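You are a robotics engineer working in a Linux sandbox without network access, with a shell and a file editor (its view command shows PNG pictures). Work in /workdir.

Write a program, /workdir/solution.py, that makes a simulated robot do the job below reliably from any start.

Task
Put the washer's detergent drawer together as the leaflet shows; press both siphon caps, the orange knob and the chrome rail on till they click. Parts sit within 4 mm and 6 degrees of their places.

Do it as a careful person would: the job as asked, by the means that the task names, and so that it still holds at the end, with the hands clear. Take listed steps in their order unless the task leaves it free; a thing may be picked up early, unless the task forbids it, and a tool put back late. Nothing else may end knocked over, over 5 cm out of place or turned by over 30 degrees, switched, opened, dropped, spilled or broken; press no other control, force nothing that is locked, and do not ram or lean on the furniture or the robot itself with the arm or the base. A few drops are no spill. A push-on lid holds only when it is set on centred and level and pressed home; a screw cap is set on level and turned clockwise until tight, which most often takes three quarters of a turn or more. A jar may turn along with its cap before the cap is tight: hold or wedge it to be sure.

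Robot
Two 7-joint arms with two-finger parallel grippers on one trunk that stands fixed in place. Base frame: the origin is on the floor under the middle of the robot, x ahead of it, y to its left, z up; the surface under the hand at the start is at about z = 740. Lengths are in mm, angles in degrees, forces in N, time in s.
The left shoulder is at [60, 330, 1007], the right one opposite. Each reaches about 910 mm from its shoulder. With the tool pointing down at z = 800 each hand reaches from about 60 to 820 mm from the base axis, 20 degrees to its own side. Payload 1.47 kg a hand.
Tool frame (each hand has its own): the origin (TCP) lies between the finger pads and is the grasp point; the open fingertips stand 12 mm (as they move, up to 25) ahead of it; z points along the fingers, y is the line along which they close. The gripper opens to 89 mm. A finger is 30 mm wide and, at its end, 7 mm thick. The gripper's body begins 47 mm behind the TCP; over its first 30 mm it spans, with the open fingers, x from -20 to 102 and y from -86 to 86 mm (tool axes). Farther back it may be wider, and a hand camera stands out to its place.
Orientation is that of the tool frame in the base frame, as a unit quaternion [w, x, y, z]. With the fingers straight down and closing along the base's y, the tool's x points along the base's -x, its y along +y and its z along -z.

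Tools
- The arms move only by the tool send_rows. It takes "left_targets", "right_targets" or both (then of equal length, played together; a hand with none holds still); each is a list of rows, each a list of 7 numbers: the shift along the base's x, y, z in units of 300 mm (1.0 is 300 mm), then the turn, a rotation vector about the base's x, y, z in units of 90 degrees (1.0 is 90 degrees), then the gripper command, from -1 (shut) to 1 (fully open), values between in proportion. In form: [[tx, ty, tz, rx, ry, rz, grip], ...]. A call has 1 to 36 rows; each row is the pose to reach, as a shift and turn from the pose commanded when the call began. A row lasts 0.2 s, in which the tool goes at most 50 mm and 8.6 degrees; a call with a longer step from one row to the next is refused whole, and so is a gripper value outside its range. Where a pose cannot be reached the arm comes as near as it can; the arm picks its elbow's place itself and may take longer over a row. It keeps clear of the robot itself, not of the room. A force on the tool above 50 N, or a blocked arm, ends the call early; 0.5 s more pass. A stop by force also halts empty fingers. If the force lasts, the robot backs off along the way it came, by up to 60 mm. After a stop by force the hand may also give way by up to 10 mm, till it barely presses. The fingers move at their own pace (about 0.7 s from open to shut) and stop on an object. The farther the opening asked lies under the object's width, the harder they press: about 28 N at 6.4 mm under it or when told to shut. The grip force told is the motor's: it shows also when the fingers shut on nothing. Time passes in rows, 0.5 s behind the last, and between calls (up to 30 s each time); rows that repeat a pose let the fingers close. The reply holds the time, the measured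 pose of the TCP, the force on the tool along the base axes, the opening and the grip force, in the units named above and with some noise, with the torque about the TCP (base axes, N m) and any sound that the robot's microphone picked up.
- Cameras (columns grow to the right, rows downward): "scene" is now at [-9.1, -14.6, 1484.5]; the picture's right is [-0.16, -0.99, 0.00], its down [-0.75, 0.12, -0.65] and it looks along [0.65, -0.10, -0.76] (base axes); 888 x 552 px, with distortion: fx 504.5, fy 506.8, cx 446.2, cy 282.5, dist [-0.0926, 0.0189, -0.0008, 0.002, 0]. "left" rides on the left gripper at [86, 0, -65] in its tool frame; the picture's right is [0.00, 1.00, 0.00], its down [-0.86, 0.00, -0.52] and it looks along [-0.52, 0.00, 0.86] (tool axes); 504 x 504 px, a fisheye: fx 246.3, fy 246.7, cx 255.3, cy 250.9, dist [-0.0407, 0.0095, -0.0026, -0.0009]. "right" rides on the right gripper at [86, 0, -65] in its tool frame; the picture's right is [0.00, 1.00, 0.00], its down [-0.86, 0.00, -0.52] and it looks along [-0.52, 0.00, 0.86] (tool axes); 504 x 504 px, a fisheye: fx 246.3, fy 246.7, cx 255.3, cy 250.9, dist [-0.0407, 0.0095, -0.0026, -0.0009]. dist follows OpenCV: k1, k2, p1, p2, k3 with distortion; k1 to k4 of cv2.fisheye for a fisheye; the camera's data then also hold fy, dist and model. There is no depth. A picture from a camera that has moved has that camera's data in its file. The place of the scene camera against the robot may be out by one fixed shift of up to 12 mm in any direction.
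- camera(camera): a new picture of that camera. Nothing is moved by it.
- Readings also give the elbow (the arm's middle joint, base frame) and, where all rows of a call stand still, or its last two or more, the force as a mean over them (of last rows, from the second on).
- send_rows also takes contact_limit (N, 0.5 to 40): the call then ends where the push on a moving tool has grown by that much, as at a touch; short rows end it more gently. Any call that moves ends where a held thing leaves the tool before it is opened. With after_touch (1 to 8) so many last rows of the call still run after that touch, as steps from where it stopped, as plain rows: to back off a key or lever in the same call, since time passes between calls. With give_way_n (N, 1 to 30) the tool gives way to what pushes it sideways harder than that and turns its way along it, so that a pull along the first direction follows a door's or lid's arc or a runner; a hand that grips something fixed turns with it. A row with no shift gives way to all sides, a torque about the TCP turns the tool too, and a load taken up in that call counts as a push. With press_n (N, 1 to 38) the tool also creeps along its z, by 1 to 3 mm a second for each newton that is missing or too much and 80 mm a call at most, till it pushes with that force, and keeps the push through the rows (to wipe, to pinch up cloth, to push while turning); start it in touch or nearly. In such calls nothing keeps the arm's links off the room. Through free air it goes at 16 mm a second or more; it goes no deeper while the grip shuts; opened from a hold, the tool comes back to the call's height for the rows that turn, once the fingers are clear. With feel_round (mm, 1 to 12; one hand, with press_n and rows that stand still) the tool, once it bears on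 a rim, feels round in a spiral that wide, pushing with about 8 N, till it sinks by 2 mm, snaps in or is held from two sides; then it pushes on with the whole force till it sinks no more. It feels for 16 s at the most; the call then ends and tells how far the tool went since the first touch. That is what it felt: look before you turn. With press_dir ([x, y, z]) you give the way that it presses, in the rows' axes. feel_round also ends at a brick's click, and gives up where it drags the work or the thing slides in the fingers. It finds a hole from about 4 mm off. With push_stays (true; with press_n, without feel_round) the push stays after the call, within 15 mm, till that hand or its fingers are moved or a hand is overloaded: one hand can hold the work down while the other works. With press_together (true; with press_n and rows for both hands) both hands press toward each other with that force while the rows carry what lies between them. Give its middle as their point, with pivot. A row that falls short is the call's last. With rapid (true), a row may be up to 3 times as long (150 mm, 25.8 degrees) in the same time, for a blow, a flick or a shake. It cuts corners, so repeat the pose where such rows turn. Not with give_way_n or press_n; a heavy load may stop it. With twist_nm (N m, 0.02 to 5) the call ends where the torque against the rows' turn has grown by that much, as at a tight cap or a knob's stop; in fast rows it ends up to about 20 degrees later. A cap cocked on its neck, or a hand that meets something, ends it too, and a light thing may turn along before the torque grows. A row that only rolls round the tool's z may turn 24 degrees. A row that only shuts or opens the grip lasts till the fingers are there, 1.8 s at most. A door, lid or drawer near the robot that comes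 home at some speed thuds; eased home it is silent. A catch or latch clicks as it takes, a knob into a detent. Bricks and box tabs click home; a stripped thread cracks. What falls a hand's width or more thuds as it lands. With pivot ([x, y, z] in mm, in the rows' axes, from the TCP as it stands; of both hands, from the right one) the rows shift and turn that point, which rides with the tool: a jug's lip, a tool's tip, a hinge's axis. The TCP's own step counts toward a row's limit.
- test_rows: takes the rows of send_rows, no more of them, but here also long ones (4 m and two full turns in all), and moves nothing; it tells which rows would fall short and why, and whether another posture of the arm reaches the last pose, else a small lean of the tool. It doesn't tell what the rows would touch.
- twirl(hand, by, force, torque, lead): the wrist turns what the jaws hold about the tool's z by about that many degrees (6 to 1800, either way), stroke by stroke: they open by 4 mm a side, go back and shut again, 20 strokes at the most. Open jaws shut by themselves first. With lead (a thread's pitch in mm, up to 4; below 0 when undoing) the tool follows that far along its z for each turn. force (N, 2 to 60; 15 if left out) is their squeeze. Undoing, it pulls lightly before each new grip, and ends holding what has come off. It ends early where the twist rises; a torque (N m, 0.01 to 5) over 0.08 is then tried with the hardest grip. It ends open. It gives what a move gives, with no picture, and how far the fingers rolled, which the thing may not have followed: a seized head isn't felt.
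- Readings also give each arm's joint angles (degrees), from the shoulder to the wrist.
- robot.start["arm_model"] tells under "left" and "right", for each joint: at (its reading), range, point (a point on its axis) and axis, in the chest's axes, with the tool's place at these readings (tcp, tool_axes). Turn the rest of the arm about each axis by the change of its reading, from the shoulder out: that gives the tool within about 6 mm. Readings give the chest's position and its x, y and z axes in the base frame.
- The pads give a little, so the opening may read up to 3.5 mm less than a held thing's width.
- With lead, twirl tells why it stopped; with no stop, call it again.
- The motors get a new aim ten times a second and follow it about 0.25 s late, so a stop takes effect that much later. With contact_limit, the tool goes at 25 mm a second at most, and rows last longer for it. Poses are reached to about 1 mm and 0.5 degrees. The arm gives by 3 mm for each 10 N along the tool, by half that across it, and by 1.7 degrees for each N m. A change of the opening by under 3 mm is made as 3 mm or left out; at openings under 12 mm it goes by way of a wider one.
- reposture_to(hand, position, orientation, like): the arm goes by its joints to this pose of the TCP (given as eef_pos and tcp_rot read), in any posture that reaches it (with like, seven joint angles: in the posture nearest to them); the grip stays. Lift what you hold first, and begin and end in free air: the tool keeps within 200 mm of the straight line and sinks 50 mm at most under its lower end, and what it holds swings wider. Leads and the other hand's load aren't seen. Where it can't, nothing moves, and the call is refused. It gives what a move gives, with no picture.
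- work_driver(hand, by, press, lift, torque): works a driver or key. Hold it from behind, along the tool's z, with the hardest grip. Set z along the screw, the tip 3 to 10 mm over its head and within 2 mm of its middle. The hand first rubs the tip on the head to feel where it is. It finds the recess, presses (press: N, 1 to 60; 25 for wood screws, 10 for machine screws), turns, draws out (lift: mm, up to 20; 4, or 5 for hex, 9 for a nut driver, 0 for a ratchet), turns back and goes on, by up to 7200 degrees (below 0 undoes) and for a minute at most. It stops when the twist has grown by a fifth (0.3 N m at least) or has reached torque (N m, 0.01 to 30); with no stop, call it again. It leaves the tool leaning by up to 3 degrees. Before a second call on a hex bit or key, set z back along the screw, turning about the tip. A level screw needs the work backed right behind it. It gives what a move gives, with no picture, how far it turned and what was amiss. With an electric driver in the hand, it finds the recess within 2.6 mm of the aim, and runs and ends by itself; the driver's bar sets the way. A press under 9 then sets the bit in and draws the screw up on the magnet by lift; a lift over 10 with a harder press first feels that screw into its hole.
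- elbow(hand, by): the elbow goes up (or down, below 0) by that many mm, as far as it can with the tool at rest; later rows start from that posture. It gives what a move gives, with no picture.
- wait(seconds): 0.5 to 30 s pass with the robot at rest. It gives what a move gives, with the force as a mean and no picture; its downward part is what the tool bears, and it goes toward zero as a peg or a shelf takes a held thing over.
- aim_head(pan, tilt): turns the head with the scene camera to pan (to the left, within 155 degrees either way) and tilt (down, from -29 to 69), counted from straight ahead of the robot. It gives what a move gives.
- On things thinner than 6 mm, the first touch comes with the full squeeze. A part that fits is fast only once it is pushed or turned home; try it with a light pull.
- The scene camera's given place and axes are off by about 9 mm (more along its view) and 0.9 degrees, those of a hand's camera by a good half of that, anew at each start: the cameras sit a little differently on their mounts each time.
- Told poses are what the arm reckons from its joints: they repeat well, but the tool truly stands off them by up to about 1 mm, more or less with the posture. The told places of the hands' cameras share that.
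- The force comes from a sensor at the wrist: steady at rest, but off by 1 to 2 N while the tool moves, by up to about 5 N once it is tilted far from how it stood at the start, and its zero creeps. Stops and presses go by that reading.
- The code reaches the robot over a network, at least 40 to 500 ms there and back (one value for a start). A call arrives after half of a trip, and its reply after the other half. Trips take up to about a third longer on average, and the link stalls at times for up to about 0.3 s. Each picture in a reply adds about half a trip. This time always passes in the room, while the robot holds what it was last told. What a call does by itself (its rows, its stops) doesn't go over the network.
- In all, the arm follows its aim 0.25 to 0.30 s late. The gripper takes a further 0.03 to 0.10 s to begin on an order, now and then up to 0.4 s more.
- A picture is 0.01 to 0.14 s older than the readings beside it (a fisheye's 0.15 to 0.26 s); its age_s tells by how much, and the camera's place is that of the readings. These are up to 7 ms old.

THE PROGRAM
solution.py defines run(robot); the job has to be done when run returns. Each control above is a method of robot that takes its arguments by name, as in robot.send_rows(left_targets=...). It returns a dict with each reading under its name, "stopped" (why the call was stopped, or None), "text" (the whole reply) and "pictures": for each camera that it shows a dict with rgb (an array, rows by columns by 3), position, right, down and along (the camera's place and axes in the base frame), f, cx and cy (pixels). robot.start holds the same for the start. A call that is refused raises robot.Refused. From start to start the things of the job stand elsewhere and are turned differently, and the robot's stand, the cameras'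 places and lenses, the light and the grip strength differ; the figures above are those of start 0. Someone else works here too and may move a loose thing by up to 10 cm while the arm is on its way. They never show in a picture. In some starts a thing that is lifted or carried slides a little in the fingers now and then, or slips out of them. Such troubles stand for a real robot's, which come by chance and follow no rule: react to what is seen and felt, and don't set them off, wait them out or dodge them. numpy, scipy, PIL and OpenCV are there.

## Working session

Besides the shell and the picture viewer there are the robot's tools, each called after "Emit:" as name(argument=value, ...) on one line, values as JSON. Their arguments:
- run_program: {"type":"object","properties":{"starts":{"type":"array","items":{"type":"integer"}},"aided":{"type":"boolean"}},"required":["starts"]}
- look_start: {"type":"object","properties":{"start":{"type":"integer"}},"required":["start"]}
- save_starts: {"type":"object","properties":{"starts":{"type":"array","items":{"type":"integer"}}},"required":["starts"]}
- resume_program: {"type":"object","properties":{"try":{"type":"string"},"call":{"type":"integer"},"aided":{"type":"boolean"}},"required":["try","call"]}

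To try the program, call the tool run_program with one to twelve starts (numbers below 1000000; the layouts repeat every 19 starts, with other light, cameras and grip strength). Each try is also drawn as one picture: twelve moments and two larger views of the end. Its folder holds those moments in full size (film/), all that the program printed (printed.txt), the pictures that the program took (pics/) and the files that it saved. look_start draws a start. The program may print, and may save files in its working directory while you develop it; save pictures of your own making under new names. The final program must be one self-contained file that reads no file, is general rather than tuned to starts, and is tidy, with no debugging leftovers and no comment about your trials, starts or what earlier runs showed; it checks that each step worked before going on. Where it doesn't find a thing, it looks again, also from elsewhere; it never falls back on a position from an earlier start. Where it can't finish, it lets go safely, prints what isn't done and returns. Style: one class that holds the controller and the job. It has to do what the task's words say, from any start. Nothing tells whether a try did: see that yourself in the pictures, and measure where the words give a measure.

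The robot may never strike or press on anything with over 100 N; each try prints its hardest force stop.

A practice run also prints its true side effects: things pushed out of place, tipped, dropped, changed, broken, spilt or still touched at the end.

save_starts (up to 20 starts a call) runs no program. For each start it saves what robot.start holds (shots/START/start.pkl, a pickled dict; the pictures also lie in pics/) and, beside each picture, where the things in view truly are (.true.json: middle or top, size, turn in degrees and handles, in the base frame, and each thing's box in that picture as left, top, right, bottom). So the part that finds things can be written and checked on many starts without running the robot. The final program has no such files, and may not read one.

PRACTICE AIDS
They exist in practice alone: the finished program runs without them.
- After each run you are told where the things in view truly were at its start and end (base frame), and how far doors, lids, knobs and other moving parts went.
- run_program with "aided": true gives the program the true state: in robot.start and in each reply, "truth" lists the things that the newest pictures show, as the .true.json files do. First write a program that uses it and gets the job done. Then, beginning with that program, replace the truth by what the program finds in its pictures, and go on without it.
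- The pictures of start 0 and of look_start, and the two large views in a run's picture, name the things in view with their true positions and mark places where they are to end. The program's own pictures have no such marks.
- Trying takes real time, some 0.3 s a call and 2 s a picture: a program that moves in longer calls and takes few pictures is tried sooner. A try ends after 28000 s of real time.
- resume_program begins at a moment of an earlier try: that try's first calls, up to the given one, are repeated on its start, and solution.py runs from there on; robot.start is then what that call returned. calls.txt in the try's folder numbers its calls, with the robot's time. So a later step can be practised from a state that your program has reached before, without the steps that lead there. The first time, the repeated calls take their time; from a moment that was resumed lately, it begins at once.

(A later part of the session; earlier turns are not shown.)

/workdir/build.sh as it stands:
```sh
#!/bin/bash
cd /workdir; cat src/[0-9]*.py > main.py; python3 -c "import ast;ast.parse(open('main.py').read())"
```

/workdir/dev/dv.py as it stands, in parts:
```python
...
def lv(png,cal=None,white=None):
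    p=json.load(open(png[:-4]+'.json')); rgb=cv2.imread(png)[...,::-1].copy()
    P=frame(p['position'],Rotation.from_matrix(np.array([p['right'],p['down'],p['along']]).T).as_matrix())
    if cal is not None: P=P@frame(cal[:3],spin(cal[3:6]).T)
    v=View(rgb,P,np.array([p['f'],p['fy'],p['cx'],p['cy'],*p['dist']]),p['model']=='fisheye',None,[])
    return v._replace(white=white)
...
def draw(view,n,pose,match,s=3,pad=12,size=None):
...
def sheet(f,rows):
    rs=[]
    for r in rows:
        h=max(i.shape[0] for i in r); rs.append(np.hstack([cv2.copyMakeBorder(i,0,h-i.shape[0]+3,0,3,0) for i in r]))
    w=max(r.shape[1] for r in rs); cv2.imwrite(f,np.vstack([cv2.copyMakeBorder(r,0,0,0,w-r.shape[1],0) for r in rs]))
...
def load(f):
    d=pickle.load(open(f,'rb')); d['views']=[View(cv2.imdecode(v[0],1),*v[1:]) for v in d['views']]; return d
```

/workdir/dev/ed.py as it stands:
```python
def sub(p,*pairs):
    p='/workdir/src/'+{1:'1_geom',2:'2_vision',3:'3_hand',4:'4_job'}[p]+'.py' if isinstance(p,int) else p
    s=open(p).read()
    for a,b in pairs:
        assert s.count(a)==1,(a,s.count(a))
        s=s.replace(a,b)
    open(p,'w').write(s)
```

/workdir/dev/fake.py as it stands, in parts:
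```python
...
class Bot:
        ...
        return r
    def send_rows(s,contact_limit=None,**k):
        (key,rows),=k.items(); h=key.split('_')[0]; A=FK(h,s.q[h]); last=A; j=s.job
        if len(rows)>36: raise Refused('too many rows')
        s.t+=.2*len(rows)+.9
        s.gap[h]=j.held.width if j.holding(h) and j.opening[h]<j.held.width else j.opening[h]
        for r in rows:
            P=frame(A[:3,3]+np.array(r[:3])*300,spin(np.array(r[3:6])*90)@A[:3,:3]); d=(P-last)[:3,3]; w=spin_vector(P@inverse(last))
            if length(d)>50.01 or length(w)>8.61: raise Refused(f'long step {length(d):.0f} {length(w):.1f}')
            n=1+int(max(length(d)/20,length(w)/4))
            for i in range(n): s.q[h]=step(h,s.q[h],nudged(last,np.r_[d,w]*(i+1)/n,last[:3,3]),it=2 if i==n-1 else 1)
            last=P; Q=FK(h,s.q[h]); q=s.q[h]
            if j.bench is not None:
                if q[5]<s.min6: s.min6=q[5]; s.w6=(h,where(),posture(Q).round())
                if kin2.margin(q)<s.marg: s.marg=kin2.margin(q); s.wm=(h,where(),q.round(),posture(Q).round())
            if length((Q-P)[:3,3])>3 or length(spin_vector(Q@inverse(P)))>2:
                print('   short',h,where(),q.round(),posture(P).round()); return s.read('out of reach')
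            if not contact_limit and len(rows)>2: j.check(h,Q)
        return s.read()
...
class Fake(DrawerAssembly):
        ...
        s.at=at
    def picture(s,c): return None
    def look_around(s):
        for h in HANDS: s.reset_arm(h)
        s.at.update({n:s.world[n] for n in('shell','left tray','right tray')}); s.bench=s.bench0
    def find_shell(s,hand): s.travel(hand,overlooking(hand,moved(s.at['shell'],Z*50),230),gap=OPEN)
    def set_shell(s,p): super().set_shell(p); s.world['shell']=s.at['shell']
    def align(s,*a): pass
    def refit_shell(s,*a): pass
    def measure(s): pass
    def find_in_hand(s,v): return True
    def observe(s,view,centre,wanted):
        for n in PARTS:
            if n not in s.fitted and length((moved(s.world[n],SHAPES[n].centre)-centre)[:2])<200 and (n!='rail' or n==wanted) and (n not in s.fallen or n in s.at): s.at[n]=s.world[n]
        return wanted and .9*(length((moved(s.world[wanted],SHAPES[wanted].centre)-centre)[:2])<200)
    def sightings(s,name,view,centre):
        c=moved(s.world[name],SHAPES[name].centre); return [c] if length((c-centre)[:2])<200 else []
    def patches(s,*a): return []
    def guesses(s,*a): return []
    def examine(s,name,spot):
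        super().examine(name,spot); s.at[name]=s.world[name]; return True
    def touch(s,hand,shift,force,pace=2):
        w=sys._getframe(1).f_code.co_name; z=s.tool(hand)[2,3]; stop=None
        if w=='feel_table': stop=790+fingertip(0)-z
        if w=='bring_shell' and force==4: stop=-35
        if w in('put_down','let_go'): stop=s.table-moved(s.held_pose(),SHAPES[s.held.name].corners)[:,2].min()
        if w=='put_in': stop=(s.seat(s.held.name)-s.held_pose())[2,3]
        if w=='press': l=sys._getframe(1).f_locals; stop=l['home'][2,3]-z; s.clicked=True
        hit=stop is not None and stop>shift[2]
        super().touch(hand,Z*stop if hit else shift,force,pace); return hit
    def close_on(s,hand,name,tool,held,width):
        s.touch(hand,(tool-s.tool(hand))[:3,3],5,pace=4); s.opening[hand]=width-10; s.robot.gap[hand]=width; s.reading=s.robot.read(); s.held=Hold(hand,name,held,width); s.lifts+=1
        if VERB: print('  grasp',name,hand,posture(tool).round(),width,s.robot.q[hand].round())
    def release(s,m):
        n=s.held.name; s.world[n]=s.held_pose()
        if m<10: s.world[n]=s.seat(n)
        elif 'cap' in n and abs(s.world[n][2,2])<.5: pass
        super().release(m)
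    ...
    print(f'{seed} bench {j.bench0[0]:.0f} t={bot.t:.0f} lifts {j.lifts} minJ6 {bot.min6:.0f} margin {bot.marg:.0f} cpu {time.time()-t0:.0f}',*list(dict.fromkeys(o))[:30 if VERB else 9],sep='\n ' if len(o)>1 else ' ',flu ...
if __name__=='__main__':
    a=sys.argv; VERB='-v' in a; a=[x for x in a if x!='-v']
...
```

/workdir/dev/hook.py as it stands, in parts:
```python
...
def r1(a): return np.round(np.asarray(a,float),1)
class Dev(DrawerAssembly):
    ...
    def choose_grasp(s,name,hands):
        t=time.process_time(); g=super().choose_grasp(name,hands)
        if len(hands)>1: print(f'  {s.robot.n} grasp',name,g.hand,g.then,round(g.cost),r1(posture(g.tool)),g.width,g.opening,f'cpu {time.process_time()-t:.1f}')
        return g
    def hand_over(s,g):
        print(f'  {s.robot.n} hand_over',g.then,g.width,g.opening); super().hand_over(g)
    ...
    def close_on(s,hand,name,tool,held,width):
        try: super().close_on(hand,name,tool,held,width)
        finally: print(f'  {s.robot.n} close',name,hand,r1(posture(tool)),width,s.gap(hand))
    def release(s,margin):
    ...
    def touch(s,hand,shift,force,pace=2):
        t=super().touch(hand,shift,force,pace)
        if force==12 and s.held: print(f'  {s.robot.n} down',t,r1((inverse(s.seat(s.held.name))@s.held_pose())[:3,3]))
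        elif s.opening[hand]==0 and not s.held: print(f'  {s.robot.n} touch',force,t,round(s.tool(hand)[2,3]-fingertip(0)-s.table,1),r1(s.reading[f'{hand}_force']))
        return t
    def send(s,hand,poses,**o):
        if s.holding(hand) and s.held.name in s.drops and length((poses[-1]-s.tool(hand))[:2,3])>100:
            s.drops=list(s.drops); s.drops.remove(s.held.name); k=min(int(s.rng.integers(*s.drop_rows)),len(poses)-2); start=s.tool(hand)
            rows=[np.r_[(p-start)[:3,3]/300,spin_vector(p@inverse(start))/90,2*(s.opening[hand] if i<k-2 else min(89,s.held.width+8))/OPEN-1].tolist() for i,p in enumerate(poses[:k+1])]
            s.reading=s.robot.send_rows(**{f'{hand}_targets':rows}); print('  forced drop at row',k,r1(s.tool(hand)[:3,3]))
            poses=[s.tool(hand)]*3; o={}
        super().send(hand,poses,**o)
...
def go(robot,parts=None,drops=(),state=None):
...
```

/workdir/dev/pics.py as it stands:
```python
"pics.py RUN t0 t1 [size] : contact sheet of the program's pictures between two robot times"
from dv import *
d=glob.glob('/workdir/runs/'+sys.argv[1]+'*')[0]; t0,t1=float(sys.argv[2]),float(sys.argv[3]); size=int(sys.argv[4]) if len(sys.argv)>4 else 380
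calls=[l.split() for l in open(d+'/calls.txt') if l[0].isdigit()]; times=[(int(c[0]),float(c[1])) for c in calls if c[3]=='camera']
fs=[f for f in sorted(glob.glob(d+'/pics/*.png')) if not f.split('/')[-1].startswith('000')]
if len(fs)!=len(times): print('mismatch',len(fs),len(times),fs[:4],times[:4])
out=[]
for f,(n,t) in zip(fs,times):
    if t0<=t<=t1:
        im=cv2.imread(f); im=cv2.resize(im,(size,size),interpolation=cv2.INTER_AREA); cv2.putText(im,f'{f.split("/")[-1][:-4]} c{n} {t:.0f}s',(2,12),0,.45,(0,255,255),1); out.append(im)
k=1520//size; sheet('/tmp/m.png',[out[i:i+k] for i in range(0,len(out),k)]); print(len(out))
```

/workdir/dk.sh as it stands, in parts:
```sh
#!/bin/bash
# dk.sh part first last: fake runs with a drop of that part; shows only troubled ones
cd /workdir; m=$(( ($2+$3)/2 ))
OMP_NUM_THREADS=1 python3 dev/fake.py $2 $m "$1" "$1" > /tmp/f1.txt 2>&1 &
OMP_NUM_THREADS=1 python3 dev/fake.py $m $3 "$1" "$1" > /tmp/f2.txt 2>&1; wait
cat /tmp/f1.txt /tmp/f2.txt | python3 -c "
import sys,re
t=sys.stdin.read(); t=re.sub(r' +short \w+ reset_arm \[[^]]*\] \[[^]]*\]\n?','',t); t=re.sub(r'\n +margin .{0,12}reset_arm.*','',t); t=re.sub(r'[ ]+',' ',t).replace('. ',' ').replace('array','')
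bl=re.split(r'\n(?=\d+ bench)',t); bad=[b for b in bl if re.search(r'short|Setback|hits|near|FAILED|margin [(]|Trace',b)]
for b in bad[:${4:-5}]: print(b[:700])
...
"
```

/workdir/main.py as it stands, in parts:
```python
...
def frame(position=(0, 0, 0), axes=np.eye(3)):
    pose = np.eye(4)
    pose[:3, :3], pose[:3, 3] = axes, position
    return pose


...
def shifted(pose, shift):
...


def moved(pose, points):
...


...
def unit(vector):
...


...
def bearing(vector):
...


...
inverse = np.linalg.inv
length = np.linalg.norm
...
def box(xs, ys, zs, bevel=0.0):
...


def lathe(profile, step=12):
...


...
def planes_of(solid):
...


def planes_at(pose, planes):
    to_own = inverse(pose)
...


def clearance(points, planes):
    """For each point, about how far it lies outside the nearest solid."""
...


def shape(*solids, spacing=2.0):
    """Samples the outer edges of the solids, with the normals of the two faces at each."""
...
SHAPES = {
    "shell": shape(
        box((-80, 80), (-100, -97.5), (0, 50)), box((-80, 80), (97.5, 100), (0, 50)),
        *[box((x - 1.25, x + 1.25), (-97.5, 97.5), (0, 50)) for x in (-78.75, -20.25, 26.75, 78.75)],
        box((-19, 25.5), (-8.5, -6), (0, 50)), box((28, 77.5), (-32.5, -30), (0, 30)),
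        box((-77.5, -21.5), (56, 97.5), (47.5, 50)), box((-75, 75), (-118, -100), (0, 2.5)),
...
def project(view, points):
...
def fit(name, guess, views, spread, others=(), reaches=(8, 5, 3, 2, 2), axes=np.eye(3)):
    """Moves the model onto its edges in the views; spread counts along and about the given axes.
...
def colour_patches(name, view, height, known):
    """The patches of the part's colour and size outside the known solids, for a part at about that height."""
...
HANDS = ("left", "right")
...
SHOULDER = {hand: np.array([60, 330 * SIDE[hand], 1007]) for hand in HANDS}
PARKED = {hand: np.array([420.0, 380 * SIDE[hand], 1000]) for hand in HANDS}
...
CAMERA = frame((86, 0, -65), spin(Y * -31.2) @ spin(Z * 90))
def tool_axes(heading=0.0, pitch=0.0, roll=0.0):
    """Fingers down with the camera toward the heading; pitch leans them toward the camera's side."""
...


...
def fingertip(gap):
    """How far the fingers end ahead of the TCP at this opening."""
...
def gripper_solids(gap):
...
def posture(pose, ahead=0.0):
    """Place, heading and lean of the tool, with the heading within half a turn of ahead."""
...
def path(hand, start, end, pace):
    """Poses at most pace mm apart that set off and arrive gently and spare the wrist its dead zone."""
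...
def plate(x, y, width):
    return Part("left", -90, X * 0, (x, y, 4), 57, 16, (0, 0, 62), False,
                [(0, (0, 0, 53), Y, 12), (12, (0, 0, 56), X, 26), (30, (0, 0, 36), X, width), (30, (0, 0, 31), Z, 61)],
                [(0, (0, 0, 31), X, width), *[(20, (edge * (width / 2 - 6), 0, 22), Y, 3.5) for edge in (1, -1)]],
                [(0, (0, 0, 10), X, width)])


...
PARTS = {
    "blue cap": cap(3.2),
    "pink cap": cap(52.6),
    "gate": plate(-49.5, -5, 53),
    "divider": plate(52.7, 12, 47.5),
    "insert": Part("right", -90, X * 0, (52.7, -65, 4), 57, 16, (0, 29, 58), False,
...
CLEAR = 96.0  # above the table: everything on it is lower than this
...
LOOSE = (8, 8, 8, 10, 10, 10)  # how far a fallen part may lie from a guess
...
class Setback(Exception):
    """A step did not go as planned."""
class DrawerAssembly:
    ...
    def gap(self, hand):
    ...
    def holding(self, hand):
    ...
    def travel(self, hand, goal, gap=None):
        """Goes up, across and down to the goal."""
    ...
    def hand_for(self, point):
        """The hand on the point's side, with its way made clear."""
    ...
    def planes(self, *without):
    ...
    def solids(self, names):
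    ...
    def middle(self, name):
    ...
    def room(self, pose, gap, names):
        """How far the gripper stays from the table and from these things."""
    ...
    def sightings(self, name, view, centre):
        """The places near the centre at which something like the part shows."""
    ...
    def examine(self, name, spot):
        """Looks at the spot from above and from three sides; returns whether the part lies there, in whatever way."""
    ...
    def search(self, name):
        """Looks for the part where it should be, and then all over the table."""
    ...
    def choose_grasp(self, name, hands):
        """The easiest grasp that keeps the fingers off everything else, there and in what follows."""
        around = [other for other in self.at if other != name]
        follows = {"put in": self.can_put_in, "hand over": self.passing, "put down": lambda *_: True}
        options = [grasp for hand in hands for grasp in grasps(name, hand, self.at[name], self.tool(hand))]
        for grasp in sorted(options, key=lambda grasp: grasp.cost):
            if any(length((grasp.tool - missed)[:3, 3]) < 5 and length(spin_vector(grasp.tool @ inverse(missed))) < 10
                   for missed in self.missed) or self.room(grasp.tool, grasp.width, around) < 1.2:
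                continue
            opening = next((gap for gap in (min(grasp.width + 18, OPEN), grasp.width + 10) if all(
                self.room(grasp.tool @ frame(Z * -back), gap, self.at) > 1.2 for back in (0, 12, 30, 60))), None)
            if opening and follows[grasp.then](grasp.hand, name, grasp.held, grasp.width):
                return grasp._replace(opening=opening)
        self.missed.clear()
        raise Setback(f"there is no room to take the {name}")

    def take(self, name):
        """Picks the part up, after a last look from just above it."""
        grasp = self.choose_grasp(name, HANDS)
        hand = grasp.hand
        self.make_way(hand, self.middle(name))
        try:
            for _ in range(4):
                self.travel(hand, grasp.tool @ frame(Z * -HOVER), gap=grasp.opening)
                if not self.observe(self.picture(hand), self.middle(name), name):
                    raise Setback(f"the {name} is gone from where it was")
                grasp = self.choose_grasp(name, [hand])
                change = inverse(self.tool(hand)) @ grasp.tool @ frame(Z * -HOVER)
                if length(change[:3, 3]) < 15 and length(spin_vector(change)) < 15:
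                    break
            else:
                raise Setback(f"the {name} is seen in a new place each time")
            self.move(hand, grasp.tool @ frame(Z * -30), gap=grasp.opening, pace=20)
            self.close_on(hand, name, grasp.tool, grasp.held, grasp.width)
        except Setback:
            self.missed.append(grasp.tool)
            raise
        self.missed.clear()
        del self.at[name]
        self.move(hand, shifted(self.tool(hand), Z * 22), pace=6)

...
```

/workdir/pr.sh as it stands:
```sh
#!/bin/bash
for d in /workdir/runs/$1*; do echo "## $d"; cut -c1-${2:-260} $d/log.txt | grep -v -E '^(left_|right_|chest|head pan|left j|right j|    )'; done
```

View /tmp/m.png

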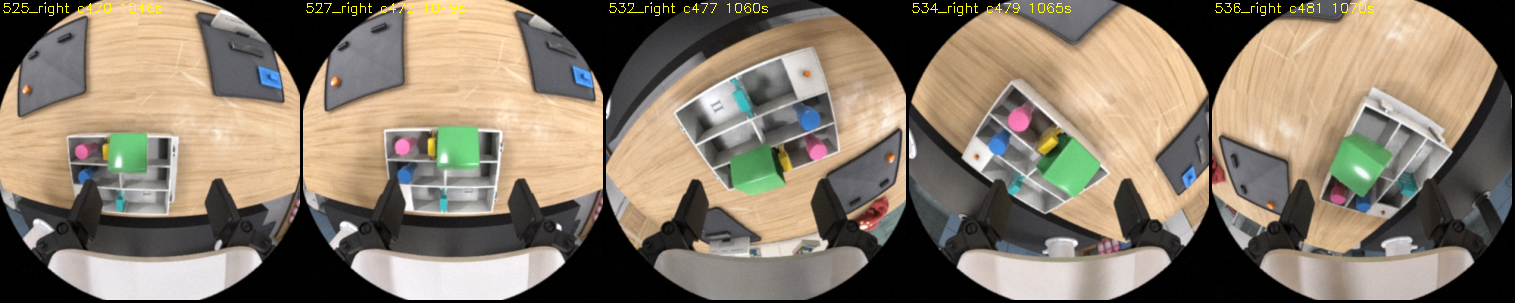

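```bash
cd /workdir && ./pr.sh 022_start1 150 | sed -n '/== cover/,$p' | head -36; echo; ./pr.sh 022_start0 150 | sed -n '/== blue/,/put_down/p' | grep -v 'large shell' | head -30
```

```text
== cover: call 799 t=1635.2 real=1680 cpu=89
  801 locate cover 0.6 [ 568.8 -377.1  757. ] x5 z3 tilt0
  803 locate cover 0.57 [ 568.  -377.9  757.2] x4 z168 tilt0
  803 grasp cover right put in -91 [ 568.  -377.9  782.2    4.4   -0.    -0. ] 30 48 cpu 0.1
  806 locate cover 0.98 [ 569.3 -378.4  757.7] x5 z9 tilt0
  809 close cover right [ 569.3 -378.4  782.7    4.7   -0.    -0. ] 30 29.9
  forced drop at row 11 [ 448.3 -213.2  873.8]
Setback: the cover slipped out of the fingers.
  819 large shell 0.81 [327.6   2.3 740.2] -1
  831 examine cover [ 451.7 -236.1  758.2] True [0.87, 0.87, 0.96, 0.87, 0.87, 0.96, 0.97, 0.97] [ 446.1 -238.9  754. ] x[-0.8  0.6 -0. ] z[-0. -0.  1
  831 grasp cover right put in -59 [ 445.6 -239.4  779.   -36.8    1.3   -0.9] 30 48 cpu 0.1
  834 locate cover 0.97 [ 446.3 -239.3  754.4] x143 z-174 tilt2
  837 close cover right [ 445.7 -239.8  779.4  -36.7    1.3   -1. ] 30 29.9
Setback: the shell has been moved.
  849 large shell 0.83 [322.1  37.8 740.2] 1
  854 hand cover 0.84 shell 0.7 [ 0.1 -0.2] off [-1.5 -0.3 54.4] [ 0.   1.5 -0.4] slid [-1.   0.5 -0. ]
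  857 hand cover 0.74 shell 0.68 [ 7.9 -0.4] off [-9.   0.7 16.6] [ 0.  -1.1 -0.5] slid [-0.1  0.3 -0. ]
Setback: the shell has been moved.
  867 large shell 0.85 [340.6  36.8 740.2] 2
  872 hand cover 0.85 shell 0.67 [ 0.4 -0.3] off [-0.6  1.1 53.9] [0.3 1.7 0. ] slid [ 0.3 -0.5 -0. ]
  875 hand cover 0.75 shell 0.68 [7.9 0.3] off [-9.2 -0.2 15.8] [ 0.  -1.7 -0.6] slid [-0.2  0.1 -0. ]
Setback: the shell has been moved.
  885 large shell 0.83 [358.4  37.8 740.2] 4
  890 hand cover 0.88 shell 0.67 [ 0.5 -0.3] off [ 0.1  0.3 53.9] [ 0.1  0.5 -0.2] slid [ 0.5  0.  -0. ]
  893 hand cover 0.73 shell 0.66 [8.2 0.4] off [-10.1   0.5  15.8] [ 0.2  0.8 -0.7] slid [-0.7 -0.3 -0. ]
Setback: the shell has been moved.
  903 large shell 0.82 [376.8  38.6 740.2] 5
  908 hand cover 0.86 shell 0.7 [ 0.2 -0.7] off [ 0.3  0.6 54.1] [ 0.2 -0.9  0.1] slid [ 0.7  0.6 -0. ]
Setback: the shell has been moved.
FAILED cover 
  911 put_down cover
  [915 t=1863.5] stopped in row 8 (right hand): the force on the tool passed its limit at 60 N (the readings are from after the stop); the commanded p
Traceback (most recent call last):
  File "/workdir/dev/hook.py", line 113, in go
  File "/workdir/main.py", line 1528, in persist
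main.Setback

== blue cap: call 42 t=90.8 real=150 cpu=8
  44 locate blue cap 0.97 [663.  206.9 756.9] x103 z106 tilt86
  44 grasp blue cap left hand over 141 [667.  193.5 772.  -73.6   0.   -0. ] 19 37 cpu 0.2
  47 locate blue cap 0.97 [663.6 208.1 757. ] x96 z107 tilt88
  50 close blue cap left [667.7 194.7 772.7 -73.1  -0.    0. ] 19 18.1
  51 hand_over put in 26 44
  forced drop at row 12 [614.1  74.8 870.4]
Setback: the blue cap slipped out of the fingers.
  70 examine blue cap [741.7 176.6 758.2] False [] False
  87 examine blue cap [ 826.8 -135.3  758.2] True [0.97, 0.95, 0.46, 0.42, 0.97, 0.96, 0.97, 0.96] [ 829.4 -135.4  753.4] x[-0.1  0.1 -1. ] z[-0.4 -0.
  87 grasp blue cap right hand over 233 [ 827.3 -122.3  774.2   66.4    2.5  -23.1] 19 29 cpu 0.1
  91 locate blue cap 0.95 [ 829.3 -135.8  753.1] x158 z-116 tilt89
  93 close blue cap right [ 826.8 -122.8  775.    65.8    2.2  -23.1] 19 36.8
Setback: the fingers met something on the way to the blue cap.
  111 examine blue cap [ 829.4 -138.3  758.2] True [0.97, 0.96, 0.43, 0.41, 0.95, 0.46, 0.95, 0.95] [ 830.4 -135.9  753.3] x[-0.2  0.1 -1. ] z[-0.4 -0
  111 grasp blue cap right put down 389 [ 820.1 -155.4  771.8   65.5   20.5  -12.7] 26 44 cpu 0.0
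  115 locate blue cap 0.81 [ 830.3 -136.2  752.8] x156 z-116 tilt90
  117 close blue cap right [ 819.9 -155.6  771.5   65.    20.4  -12.9] 26 44.3
Setback: the fingers met something on the way to the blue cap.
  135 examine blue cap [ 829.3 -138.4  758.2] True [0.97, 0.97, 0.45, 0.42, 0.96, 0.97, 0.46, 0.96] [ 830.4 -136.3  753.3] x[-0.2  0.1 -1. ] z[-0.4 -0
  135 grasp blue cap right put down 421 [ 816.4 -148.5  774.    64.8   -8.5  -18.1] 26 44 cpu 0.1
  139 locate blue cap 0.96 [ 830.2 -136.2  753. ] x157 z-116 tilt89
  142 close blue cap right [ 816.  -148.3  773.8   64.1   -8.7  -18. ] 26 25.6
  143 put_down blue cap
```

```bash
cd /workdir && grep -E '^(9[0-4]|11[5-8]) ' runs/022_start0/calls.txt | cut -c1-220; python3 dev/pics.py 022_start0 $(awk '$1==91{print $2-0.1}' runs/022_start0/calls.txt) $(awk '$1==115{print $2+0.1}' runs/022_start0/calls.txt) 300
```

```text
90 195.8 s send_rows
91 195.9 s camera
92 198.7 s send_rows
93 201.2 s send_rows
94 202.9 s reposture_to
115 250.1 s camera
116 252.8 s send_rows
117 255.3 s send_rows
118 256.2 s reposture_to
8
```

View /tmp/m.png

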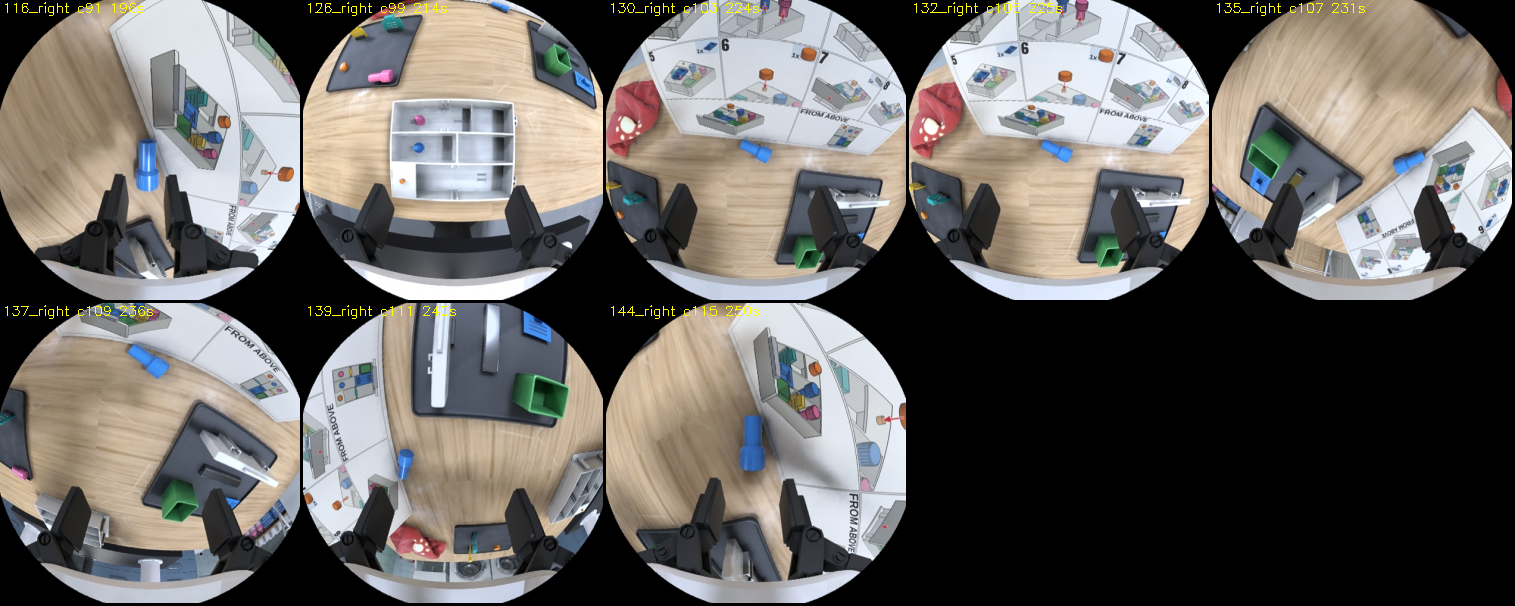

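```bash
cd /workdir && cat > /tmp/t.py <<'EOF'
import sys; sys.path.insert(0,'/workdir/dev')
from dv import *
out=[]
c=[]
for f in sorted(glob.glob('/workdir/runs/022_start[023]/meas_*.pkl')):
    d=pickle.load(open(f,'rb')); hand,name,held,w=d['held']; v=d['views'][1 if hand=='left' else 0]
    eye=moved(inverse(d['tool']),v[1][:3,3]); c.append((abs(unit(eye)[0]),w,f))
c.sort(reverse=True); print([(round(a,2),w) for a,w,f in c[:12]])
seen=[]
for a,w,f in c:
    if any(abs(w-s)<8 for s in seen): continue
    seen.append(w); d=load(f); hand=d['held'][0]; v=d['views'][1 if hand=='left' else 0]; print(f,a,w)
    S=[moved(d['tool'],s) for s in gripper_solids(w)]; px=project(v,np.vstack(S[:6])); lo=np.clip(px.min(0)-25,0,500).astype(int); hi=(px.max(0)+25).astype(int)
    im=v.rgb[lo[1]:hi[1],lo[0]:hi[0],::-1]; k=480/max(im.shape[:2]); im=cv2.resize((255*(im/255.)**.55).astype(np.uint8),None,fx=k,fy=k,interpolation=cv2.INTER_CUBIC)
    for s in S[:6]: cv2.polylines(im,[cv2.convexHull(((project(v,s)-lo)*k).astype(np.int32))],True,(0,255,0),1)
    out.append(im)
    if len(out)==3: break
sheet('/tmp/m.png',[out])
EOF
python3 /tmp/t.py
```

```text
[(np.float64(0.98), 18.1), (np.float64(0.97), 53.6), (np.float64(0.95), 18.1), (np.float64(0.94), 60.1), (np.float64(0.94), 18.5), (np.float64(0.94), 18.1), (np.float64(0.93), 47.7), (np.float64(0.93), 18.5), (np.float64(0.93), 47.7), (np.float64(0.93), 53.5), (np.float64(0.93), 23.1), (np.float64(0.92), 17.6)]
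/workdir/runs/022_start0/meas_247.pkl 0.9760032457974758 18.1
/workdir/runs/022_start3/meas_244.pkl 0.9708282594175652 53.6
/workdir/runs/022_start3/meas_568.pkl 0.7240856313507644 70.4
```

View /tmp/m.png

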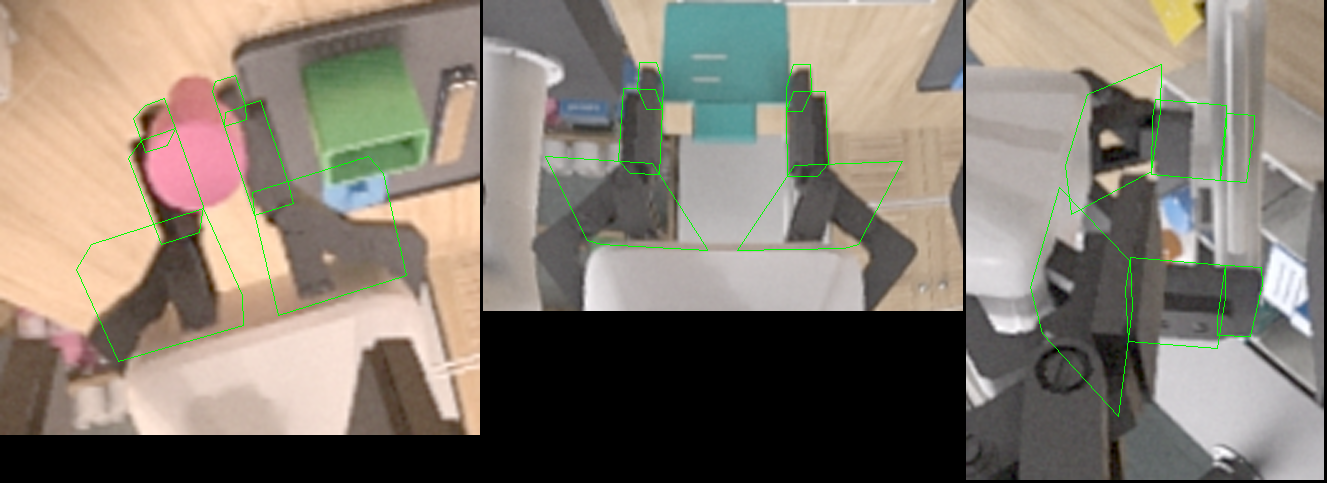

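```bash
cd /workdir && python3 - <<'EOF'
import sys; sys.path.insert(0,'dev')
from ed import sub
sub(3,("""              np.vstack([box((-13, 13), (inner, inner + 42), (tip - 40,)), box((-13, 13), (6, 50), (-50,))])]
""","""              np.vstack([box((-13, 13), (inner, inner + 14), (tip - 40,)), box((-13, 13), (6, 45), (-50, -95)),
                         box((-13, 13), (inner + 44,), (tip - 68, tip - 77))])]
"""))
sub(2,("""            if 0.45 < size / np.ptp(SHAPES[name].corners, axis=0).max() < 2.2:
""","""            if 0.3 < size / length(np.ptp(SHAPES[name].corners, axis=0)) < 2:
"""))
sub(4,("colour_patches(name, view, self.table + 18, self.solids(self.fitted))","colour_patches(name, view, self.table + 30, self.solids(self.fitted))"),
("if length(patch.spot - spot) < 70]","if length(patch.spot - spot) < 80]"),
("""        pose = shifted(pose, Z * max(self.table + CLEAR - moved(pose, np.vstack(corners))[:, 2].min(), 0))
""","""        clear = max([self.table + CLEAR, *(solid[:, 2].max() + 8 for solid in self.solids(self.at))])
        pose = shifted(pose, Z * max(clear - moved(pose, np.vstack(corners))[:, 2].min(), 0))
"""),
("CLEAR = 96.0  # above the table: everything on it is lower than this","CLEAR = 96.0  # above the table: the parts and the finished drawer are lower than this"))
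EOF
./build.sh; sed -i 's/S\[:6\]/S[:6]/' /tmp/t.py; python3 /tmp/t.py >/dev/null; grep -n "def load" -A3 dev/dv.py | cut -c1-200; cat > dev/exam.py <<'EOF'
"replays examine() offline from the pictures of a run: exam.py RUN name call (calls of the four pictures are call-9..call)"
from dv import *
import json
def views_of(run,calls,state):
    d=glob.glob('/workdir/runs/'+run+'*')[0]; cs=[l.split() for l in open(d+'/calls.txt') if l[0].isdigit()]; ns=[int(c[0]) for c in cs if c[3]=='camera']
    fs=[f for f in sorted(glob.glob(d+'/pics/*.png')) if not f.split('/')[-1].startswith('000')]
    return [fs[ns.index(n)] for n in calls]
EOF
cat runs/022_start1/pics/527_right.json | cut -c1-400 | head -20; grep -n "def lv" -A8 dev/dv.py | cut -c1-220
```

```text
54:def load(f):
55-    d=pickle.load(open(f,'rb')); d['views']=[View(cv2.imdecode(v[0],1),*v[1:]) for v in d['views']]; return d
{"position": [421.3, -22.7, 1023.0], "right": [0.0027, -1.0, 0.003], "down": [-0.9805, -0.002, 0.1965], "along": [-0.1965, -0.0035, -0.9805], "f": 246.3, "cx": 255.3, "cy": 250.9, "fy": 246.7, "dist": [-0.0407, 0.0095, -0.0026, -0.0009], "model": "fisheye", "age_s": 0.236}
5:def lv(png,cal=None,white=None):
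6-    p=json.load(open(png[:-4]+'.json')); rgb=cv2.imread(png)[...,::-1].copy()
7-    P=frame(p['position'],Rotation.from_matrix(np.array([p['right'],p['down'],p['along']]).T).as_matrix())
8-    if cal is not None: P=P@frame(cal[:3],spin(cal[3:6]).T)
9-    v=View(rgb,P,np.array([p['f'],p['fy'],p['cx'],p['cy'],*p['dist']]),p['model']=='fisheye',None,[])
10-    return v._replace(white=white)
11-def truth(s):
12-    T={}
13-    for c in ('scene','left','right'):
```

View /tmp/m.png

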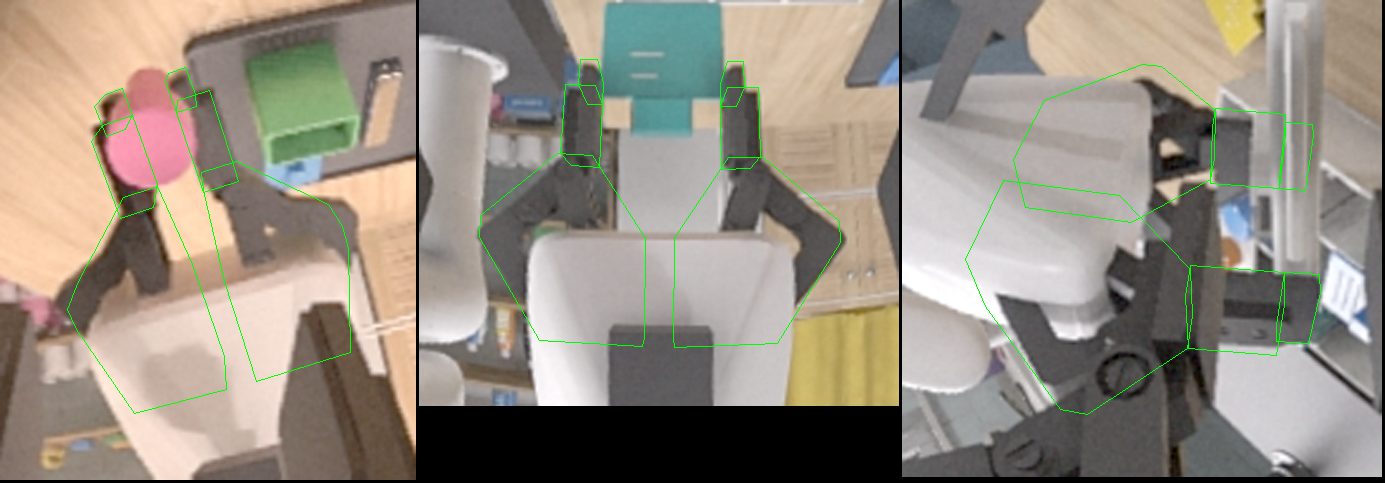

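```bash
cd /workdir && cat > dev/exam.py <<'EOF'
"replays examine() offline from the pictures of a run: exam.py RUN name last_call x y"
from dv import *
class Bot:
    class Refused(Exception): pass
    start={}
def replay(run,name,last,spot):
    d=glob.glob('/workdir/runs/'+run+'*')[0]; cs=[l.split() for l in open(d+'/calls.txt') if l[0].isdigit()]; ns=[int(c[0]) for c in cs if c[3]=='camera']
    fs=[f for f in sorted(glob.glob(d+'/pics/*.png')) if not f.split('/')[-1].startswith('000')]
    st=max(n for n in (int(f.split('_')[-1][:-4]) for f in glob.glob(d+'/state_*.pkl')) if n<last)
    j=DrawerAssembly(Bot); j.__dict__.update(pickle.load(open(f'{d}/state_{st}.pkl','rb'))); j.at.pop(name,None); j.fallen.add(name)
    k=ns.index(last); V=[]
    for f in fs[k-3:k+1]:
        h=f[:-4].split('_')[-1]; v=lv(f); tool=v.pose@inverse(CAMERA)
        V.append(v._replace(pose=v.pose@j.mount[h],white=j.white[h],blockers=[planes_of(moved(tool,s)) for s in gripper_solids(89)]))
    it=iter(V); j.picture=lambda c:next(it); j.travel=lambda *a,**k:0; j.make_way=lambda *a:0; j.above=lambda h,p:p
    print([p.round() for p in j.sightings(name,V[0],spot)]); t=time.process_time()
    ok=j.examine(name,spot); print(ok,time.process_time()-t)
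    if ok:
        f=fit(name,j.at[name],V,LOOSE,j.planes(name)); print(round(f.score,2),j.middle(name).round(1),j.at[name][:3,:3].T.round(2).tolist())
        sheet('/tmp/m.png',[[draw(v,name,f.pose,m,size=260) for v,m in zip(V,f.matches)]])
    return j,V
import time
if __name__=='__main__':
    a=sys.argv; j,V=replay(a[1],a[2],int(a[3]),np.array([float(a[4]),float(a[5]),770]))
    j.reading={f'{h}_{k}':v for h in HANDS for k,v in (('eef_pos',PARKED[h]),('tcp_rot',[0,1,0,0]))}; t=time.process_time()
    try: g=j.choose_grasp(a[2],HANDS); print(g.hand,g.then,round(g.cost),posture(g.tool).round(),g.width,g.opening)
    except Setback as e: print(e)
    print(time.process_time()-t)
EOF
python3 dev/exam.py 022_start1 insert 481 368 -22; grep -h examine runs/022_start3/log.txt runs/022_start1/log.txt | grep -E 'divider|gate' | cut -c1-60 | head -8
```

```text
[array([373., -29., 770.])]
True 4.297235403
0.79 [377.1 -26.6 804.4] [[-0.45, 0.0, -0.89], [-0.89, 0.01, 0.45], [0.01, 1.0, 0.0]]
right hand over 235 [382. -40. 821.  89.   0.  18.] 60 78
0.6238442910000002
  217 examine gate [477.2 108.6 758.1] True [0.18, 0.21, 0.2
  289 examine divider [455.2 144.7 758.1] True [0.86, 0.86, 
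  306 examine divider [453.4 146.7 758.1] True [0.84, 0.19, 
  322 examine divider [453.6 146.7 758.1] True [0.86, 0.86, 
  339 examine divider [453.8 146.8 758.1] True [0.85, 0.85, 
  355 examine divider [453.6 146.8 758.1] True [0.85, 0.85, 
  253 examine gate [464.5  11.3 758.2] True [0.84, 0.21, 0.1
  273 examine gate [461.9   7.9 758.2] True [0.85, 0.19, 0.1
```

```bash
cd /workdir && python3 dev/exam.py 022_start3 divider 289 455 144; cp /tmp/m.png /tmp/m1.png; python3 dev/exam.py 022_start1 gate 253 464 11; python3 -c "
import cv2,numpy as np
a,b=cv2.imread('/tmp/m1.png'),cv2.imread('/tmp/m.png'); w=max(a.shape[1],b.shape[1]); cv2.imwrite('/tmp/m.png',np.vstack([np.pad(x,((0,0),(0,w-x.shape[1]),(0,0))) for x in (a,b)]))"
```

```text
[array([456., 147., 770.])]
True 2.112047076
0.86 [452.1 145.7 745. ] [[0.64, 0.77, 0.0], [-0.08, 0.06, 1.0], [0.77, -0.63, 0.1]]
there is no room to take the divider
6.569227661
[array([463.,   8., 770.])]
True 1.9708121269999999
0.85 [459.9   5.1 745.9] [[0.79, -0.61, 0.03], [0.05, 0.11, 0.99], [-0.61, -0.78, 0.12]]
right hand over 195 [459.   5. 765.  52.  -1.  -1.] 53 63
0.38780723800000017
```

View /tmp/m.png

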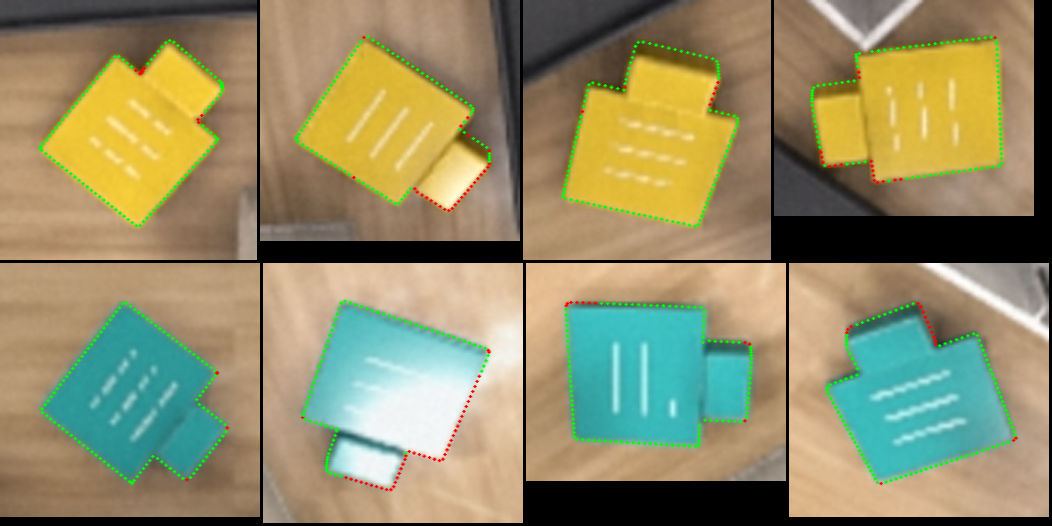

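```bash
cd /workdir && python3 - <<'EOF'
import sys; sys.path.insert(0,'dev')
from ed import sub
sub(3,("""                [(0, (0, 0, 53), Y, 12), (12, (0, 0, 56), X, 26), (30, (0, 0, 36), X, width), (30, (0, 0, 31), Z, 61)],
""","""                [(0, (0, 0, 53), Y, 12), (12, (0, 0, 56), X, 26), (30, (0, 0, 63), X, 26), (30, (0, 0, 36), X, width),
                 (30, (0, 0, 31), Z, 61)],
"""))
sub(4,('''        """The easiest grasp that keeps the fingers off everything else, there and in what follows."""
''','''        """The easiest grasp that keeps the fingers off everything else, there and in what follows; or None."""
'''),
('''        self.missed.clear()
        raise Setback(f"there is no room to take the {name}")

    def take(self, name):
        """Picks the part up, after a last look from just above it."""
        grasp = self.choose_grasp(name, HANDS)
        hand = grasp.hand
''','''        return None

    def drag(self, name):
        """Presses on the part with shut fingers and draws it to where there is most room round it."""
        corners, around = moved(self.at[name], SHAPES[name].corners), [other for other in self.at if other != name]
        top = np.append(self.middle(name)[:2], corners[:, 2].max())
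        hand = self.hand_for(top)
        ahead = bearing(top - SHOULDER[hand])
        taken = [faces for other in around for solid, faces in zip(self.solids([other]), planes_at(
            self.at[other], SHAPES[other].planes)) if solid[:, 2].max() > corners[:, 2].min() + 3]

        def freedom(tool, shift):
            return (min(3, *(self.room(shifted(tool, shift * share), 0, around) for share in (0, 0.5, 1))),
                    sum(clearance(corners + shift * share, taken).min() for share in (0.25, 0.5, 1)))

        tools = [frame(top + Z * fingertip(0), tool_axes(ahead + turn)) for turn in (0, 45, -45, 90)]
        tool, shift = max(product(tools, lathe([(45, 0)], step=30)), key=lambda way: freedom(*way))
        self.travel(hand, shifted(tool, Z * 10), gap=0)
        self.touch(hand, Z * -25, 3)
        self.send(hand, [shifted(self.tool(hand), shift * max(n, 0) / 10) for n in range(-4, 11)], press_n=5)
        self.at[name] = shifted(self.at[name], shift)
        self.fallen.add(name)
        self.missed.clear()

    def take(self, name):
        """Picks the part up, after a last look from just above it."""
        grasp = self.choose_grasp(name, HANDS)
        if not grasp:
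            self.drag(name)
            raise Setback(f"there was no room to take the {name}")
        hand = grasp.hand
'''),
("""                grasp = self.choose_grasp(name, [hand])
                change =""","""                better = self.choose_grasp(name, [hand])
                if not better:
                    raise Setback(f"from close by, there is no room to take the {name}")
                grasp = better
                change ="""))
sub('/workdir/dev/hook.py',("        if len(hands)>1: print","        if g and len(hands)>1: print"),
("    def hand_over(s,g):","""    def drag(s,name):
        a=s.middle(name); super().drag(name); print(f'  {s.robot.n} drag',name,r1(a),r1(s.middle(name)-a),[r1(s.reading[f'{h}_force']) for h in HANDS])
    def hand_over(s,g):"""))
sub('/workdir/dev/fake.py',("    def release(s,m):","""    def drag(s,n):
        super().drag(n); print('  drag',(s.at[n]-s.world[n])[:3,3].round()); s.world[n]=s.at[n]
    def release(s,m):"""),
("contact_limit=None,**k","contact_limit=None,press_n=None,**k"),
("        if w=='put_in':","        if w=='drag': stop=-10\n        if w=='put_in':"))
sub('/workdir/dev/exam.py',("print(g.hand,g.then,round(g.cost),posture(g.tool).round(),g.width,g.opening)","print(g and (g.hand,g.then,round(g.cost),posture(g.tool).round(),g.width,g.opening))"))
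EOF
./build.sh; python3 dev/exam.py 022_start3 divider 289 455 144 | tail -2; python3 dev/fake.py 1 2 | cut -c1-200;  for p in gate knob; do timeout 250 ./dk.sh $p 40 64 4 | cut -c1-170; done
```

```text
None
7.392453706
1 bench 322 t=682 lifts 11 minJ6 8 margin 16 cpu 9
   drag [-45.   0.   0.]
 Setback: there was no room to take the blue cap.
41 bench 308 t=134 lifts 3 minJ6 11 margin 15 cpu 1
 dropped gate [85 0 0.] [428 143 745.] 155 65
 margin ('left', 'travel<watch<put_in', ([ -1., -58., 22., 166., 50., 71., 84.]), ([259., 139., 941., 90., -29., 0.]))
54 bench 342 t=138 lifts 3 minJ6 9 margin 22 cpu 1
 dropped gate [85 0 0.] [613 86 745.] 9 -81
 short left reset_arm<straighten<make_way<take<fetch [ -64 -17 72 124 19 60 -137.] [ 494 236 949 -134 -0 -0.]
gate: troubled 2 failed 0 lifts 3 3 3 3 3 3 3 3 3 3 3 3 3 3 3 3 3 3 3 3 3 3 3 3 
53 bench 408 t=191 lifts 3 minJ6 16 margin 23 cpu 57
 dropped knob [180 0 0.] [460 112 748.] -40 -130
 drag [ 0 45 0.]
 Setback: there was no room to take the knob.
knob: troubled 1 failed 0 lifts 3 2 3 3 3 3 3 2 3 2 2 3 3 3 2 3 3 3 3 3 3 3 3 2 
```

```bash
cd /workdir && python3 - <<'EOF'
import sys; sys.path.insert(0,'dev')
from ed import sub
sub(3,("""                [(0, (0, 0, 53), Y, 12), (12, (0, 0, 56), X, 26), (30, (0, 0, 63), X, 26), (30, (0, 0, 36), X, width),
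                 (30, (0, 0, 31), Z, 61)],
""","""                [(0, (0, 0, 53), Y, 12), (12, (0, 0, 56), X, 26), (30, (0, 0, 36), X, width), (30, (0, 0, 31), Z, 61)],
"""))
sub('/workdir/dev/hook.py',("    def drag(s,name):","""    drags=()
    def take(s,name):
        if name in s.drags and name in s.fallen: s.drags=[n for n in s.drags if n!=name]; s.drag(name); raise Setback('forced drag')
        super().take(name)
    def drag(s,name):"""),
("finally: print(f'  {s.robot.n} close',name,hand,r1(posture(tool)),width,s.gap(hand))","finally: print(f'  {s.robot.n} close',name,hand,r1(posture(tool)),width,s.gap(hand),*(['short',r1((inverse(s.tool(hand))@tool)[:3,3])] if not s.holding(hand) else []))"))
EOF
./build.sh; cat > solution.py <<'EOF'
import sys; sys.path.insert(0,'/workdir/dev')
from hook import *
Dev.drop_rows=(2,22); Dev.drags=list(PARTS)
def run(robot): go(robot,parts=list(PARTS),drops=list(PARTS))
EOF
cat > sm.sh <<'EOF'
#!/bin/bash
# short summary of a run's logs
cd /workdir; python3 - "$@" <<'PY'
import sys,re,glob
for d in sorted(glob.glob(f'runs/{sys.argv[1]}*')):
    o=[]
    for l in open(d+'/log.txt'):
        if m:=re.match(r'== (.*?):',l): o.append('|'+m[1].split()[0].upper())
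        elif m:=re.search(r' close [a-z ]+ (l|r)(?:eft|ight) \[.*?\] ([\d.]+)',l): o.append(m[1]+m[2])
        elif m:=re.search(r' down \w+ \[.* ([-\d.]+) *\]',l): o.append('v'+str(round(float(m[1]))))
        elif 'slipped' in l: o.append('SLIP')
        elif m:=re.match(r'Setback: (?:the )?(.*)',l): o.append('{'+m[1][:34]+'}')
        elif m:=re.search(r'\d+ (drag|put_down) ',l): o.append(m[1])
        elif m:=re.search(r' examine .*\] (False) \[',l): o.append('x')
        elif re.search('out of reach|Error|FAILED|force on the tool passed',l): o.append('<'+re.search('out of reach|\w*Error|FAILED|force on',l)[0]+'>')
    print(d[5:]+':',*o)
PY
EOF
```

```text
(no output)
```

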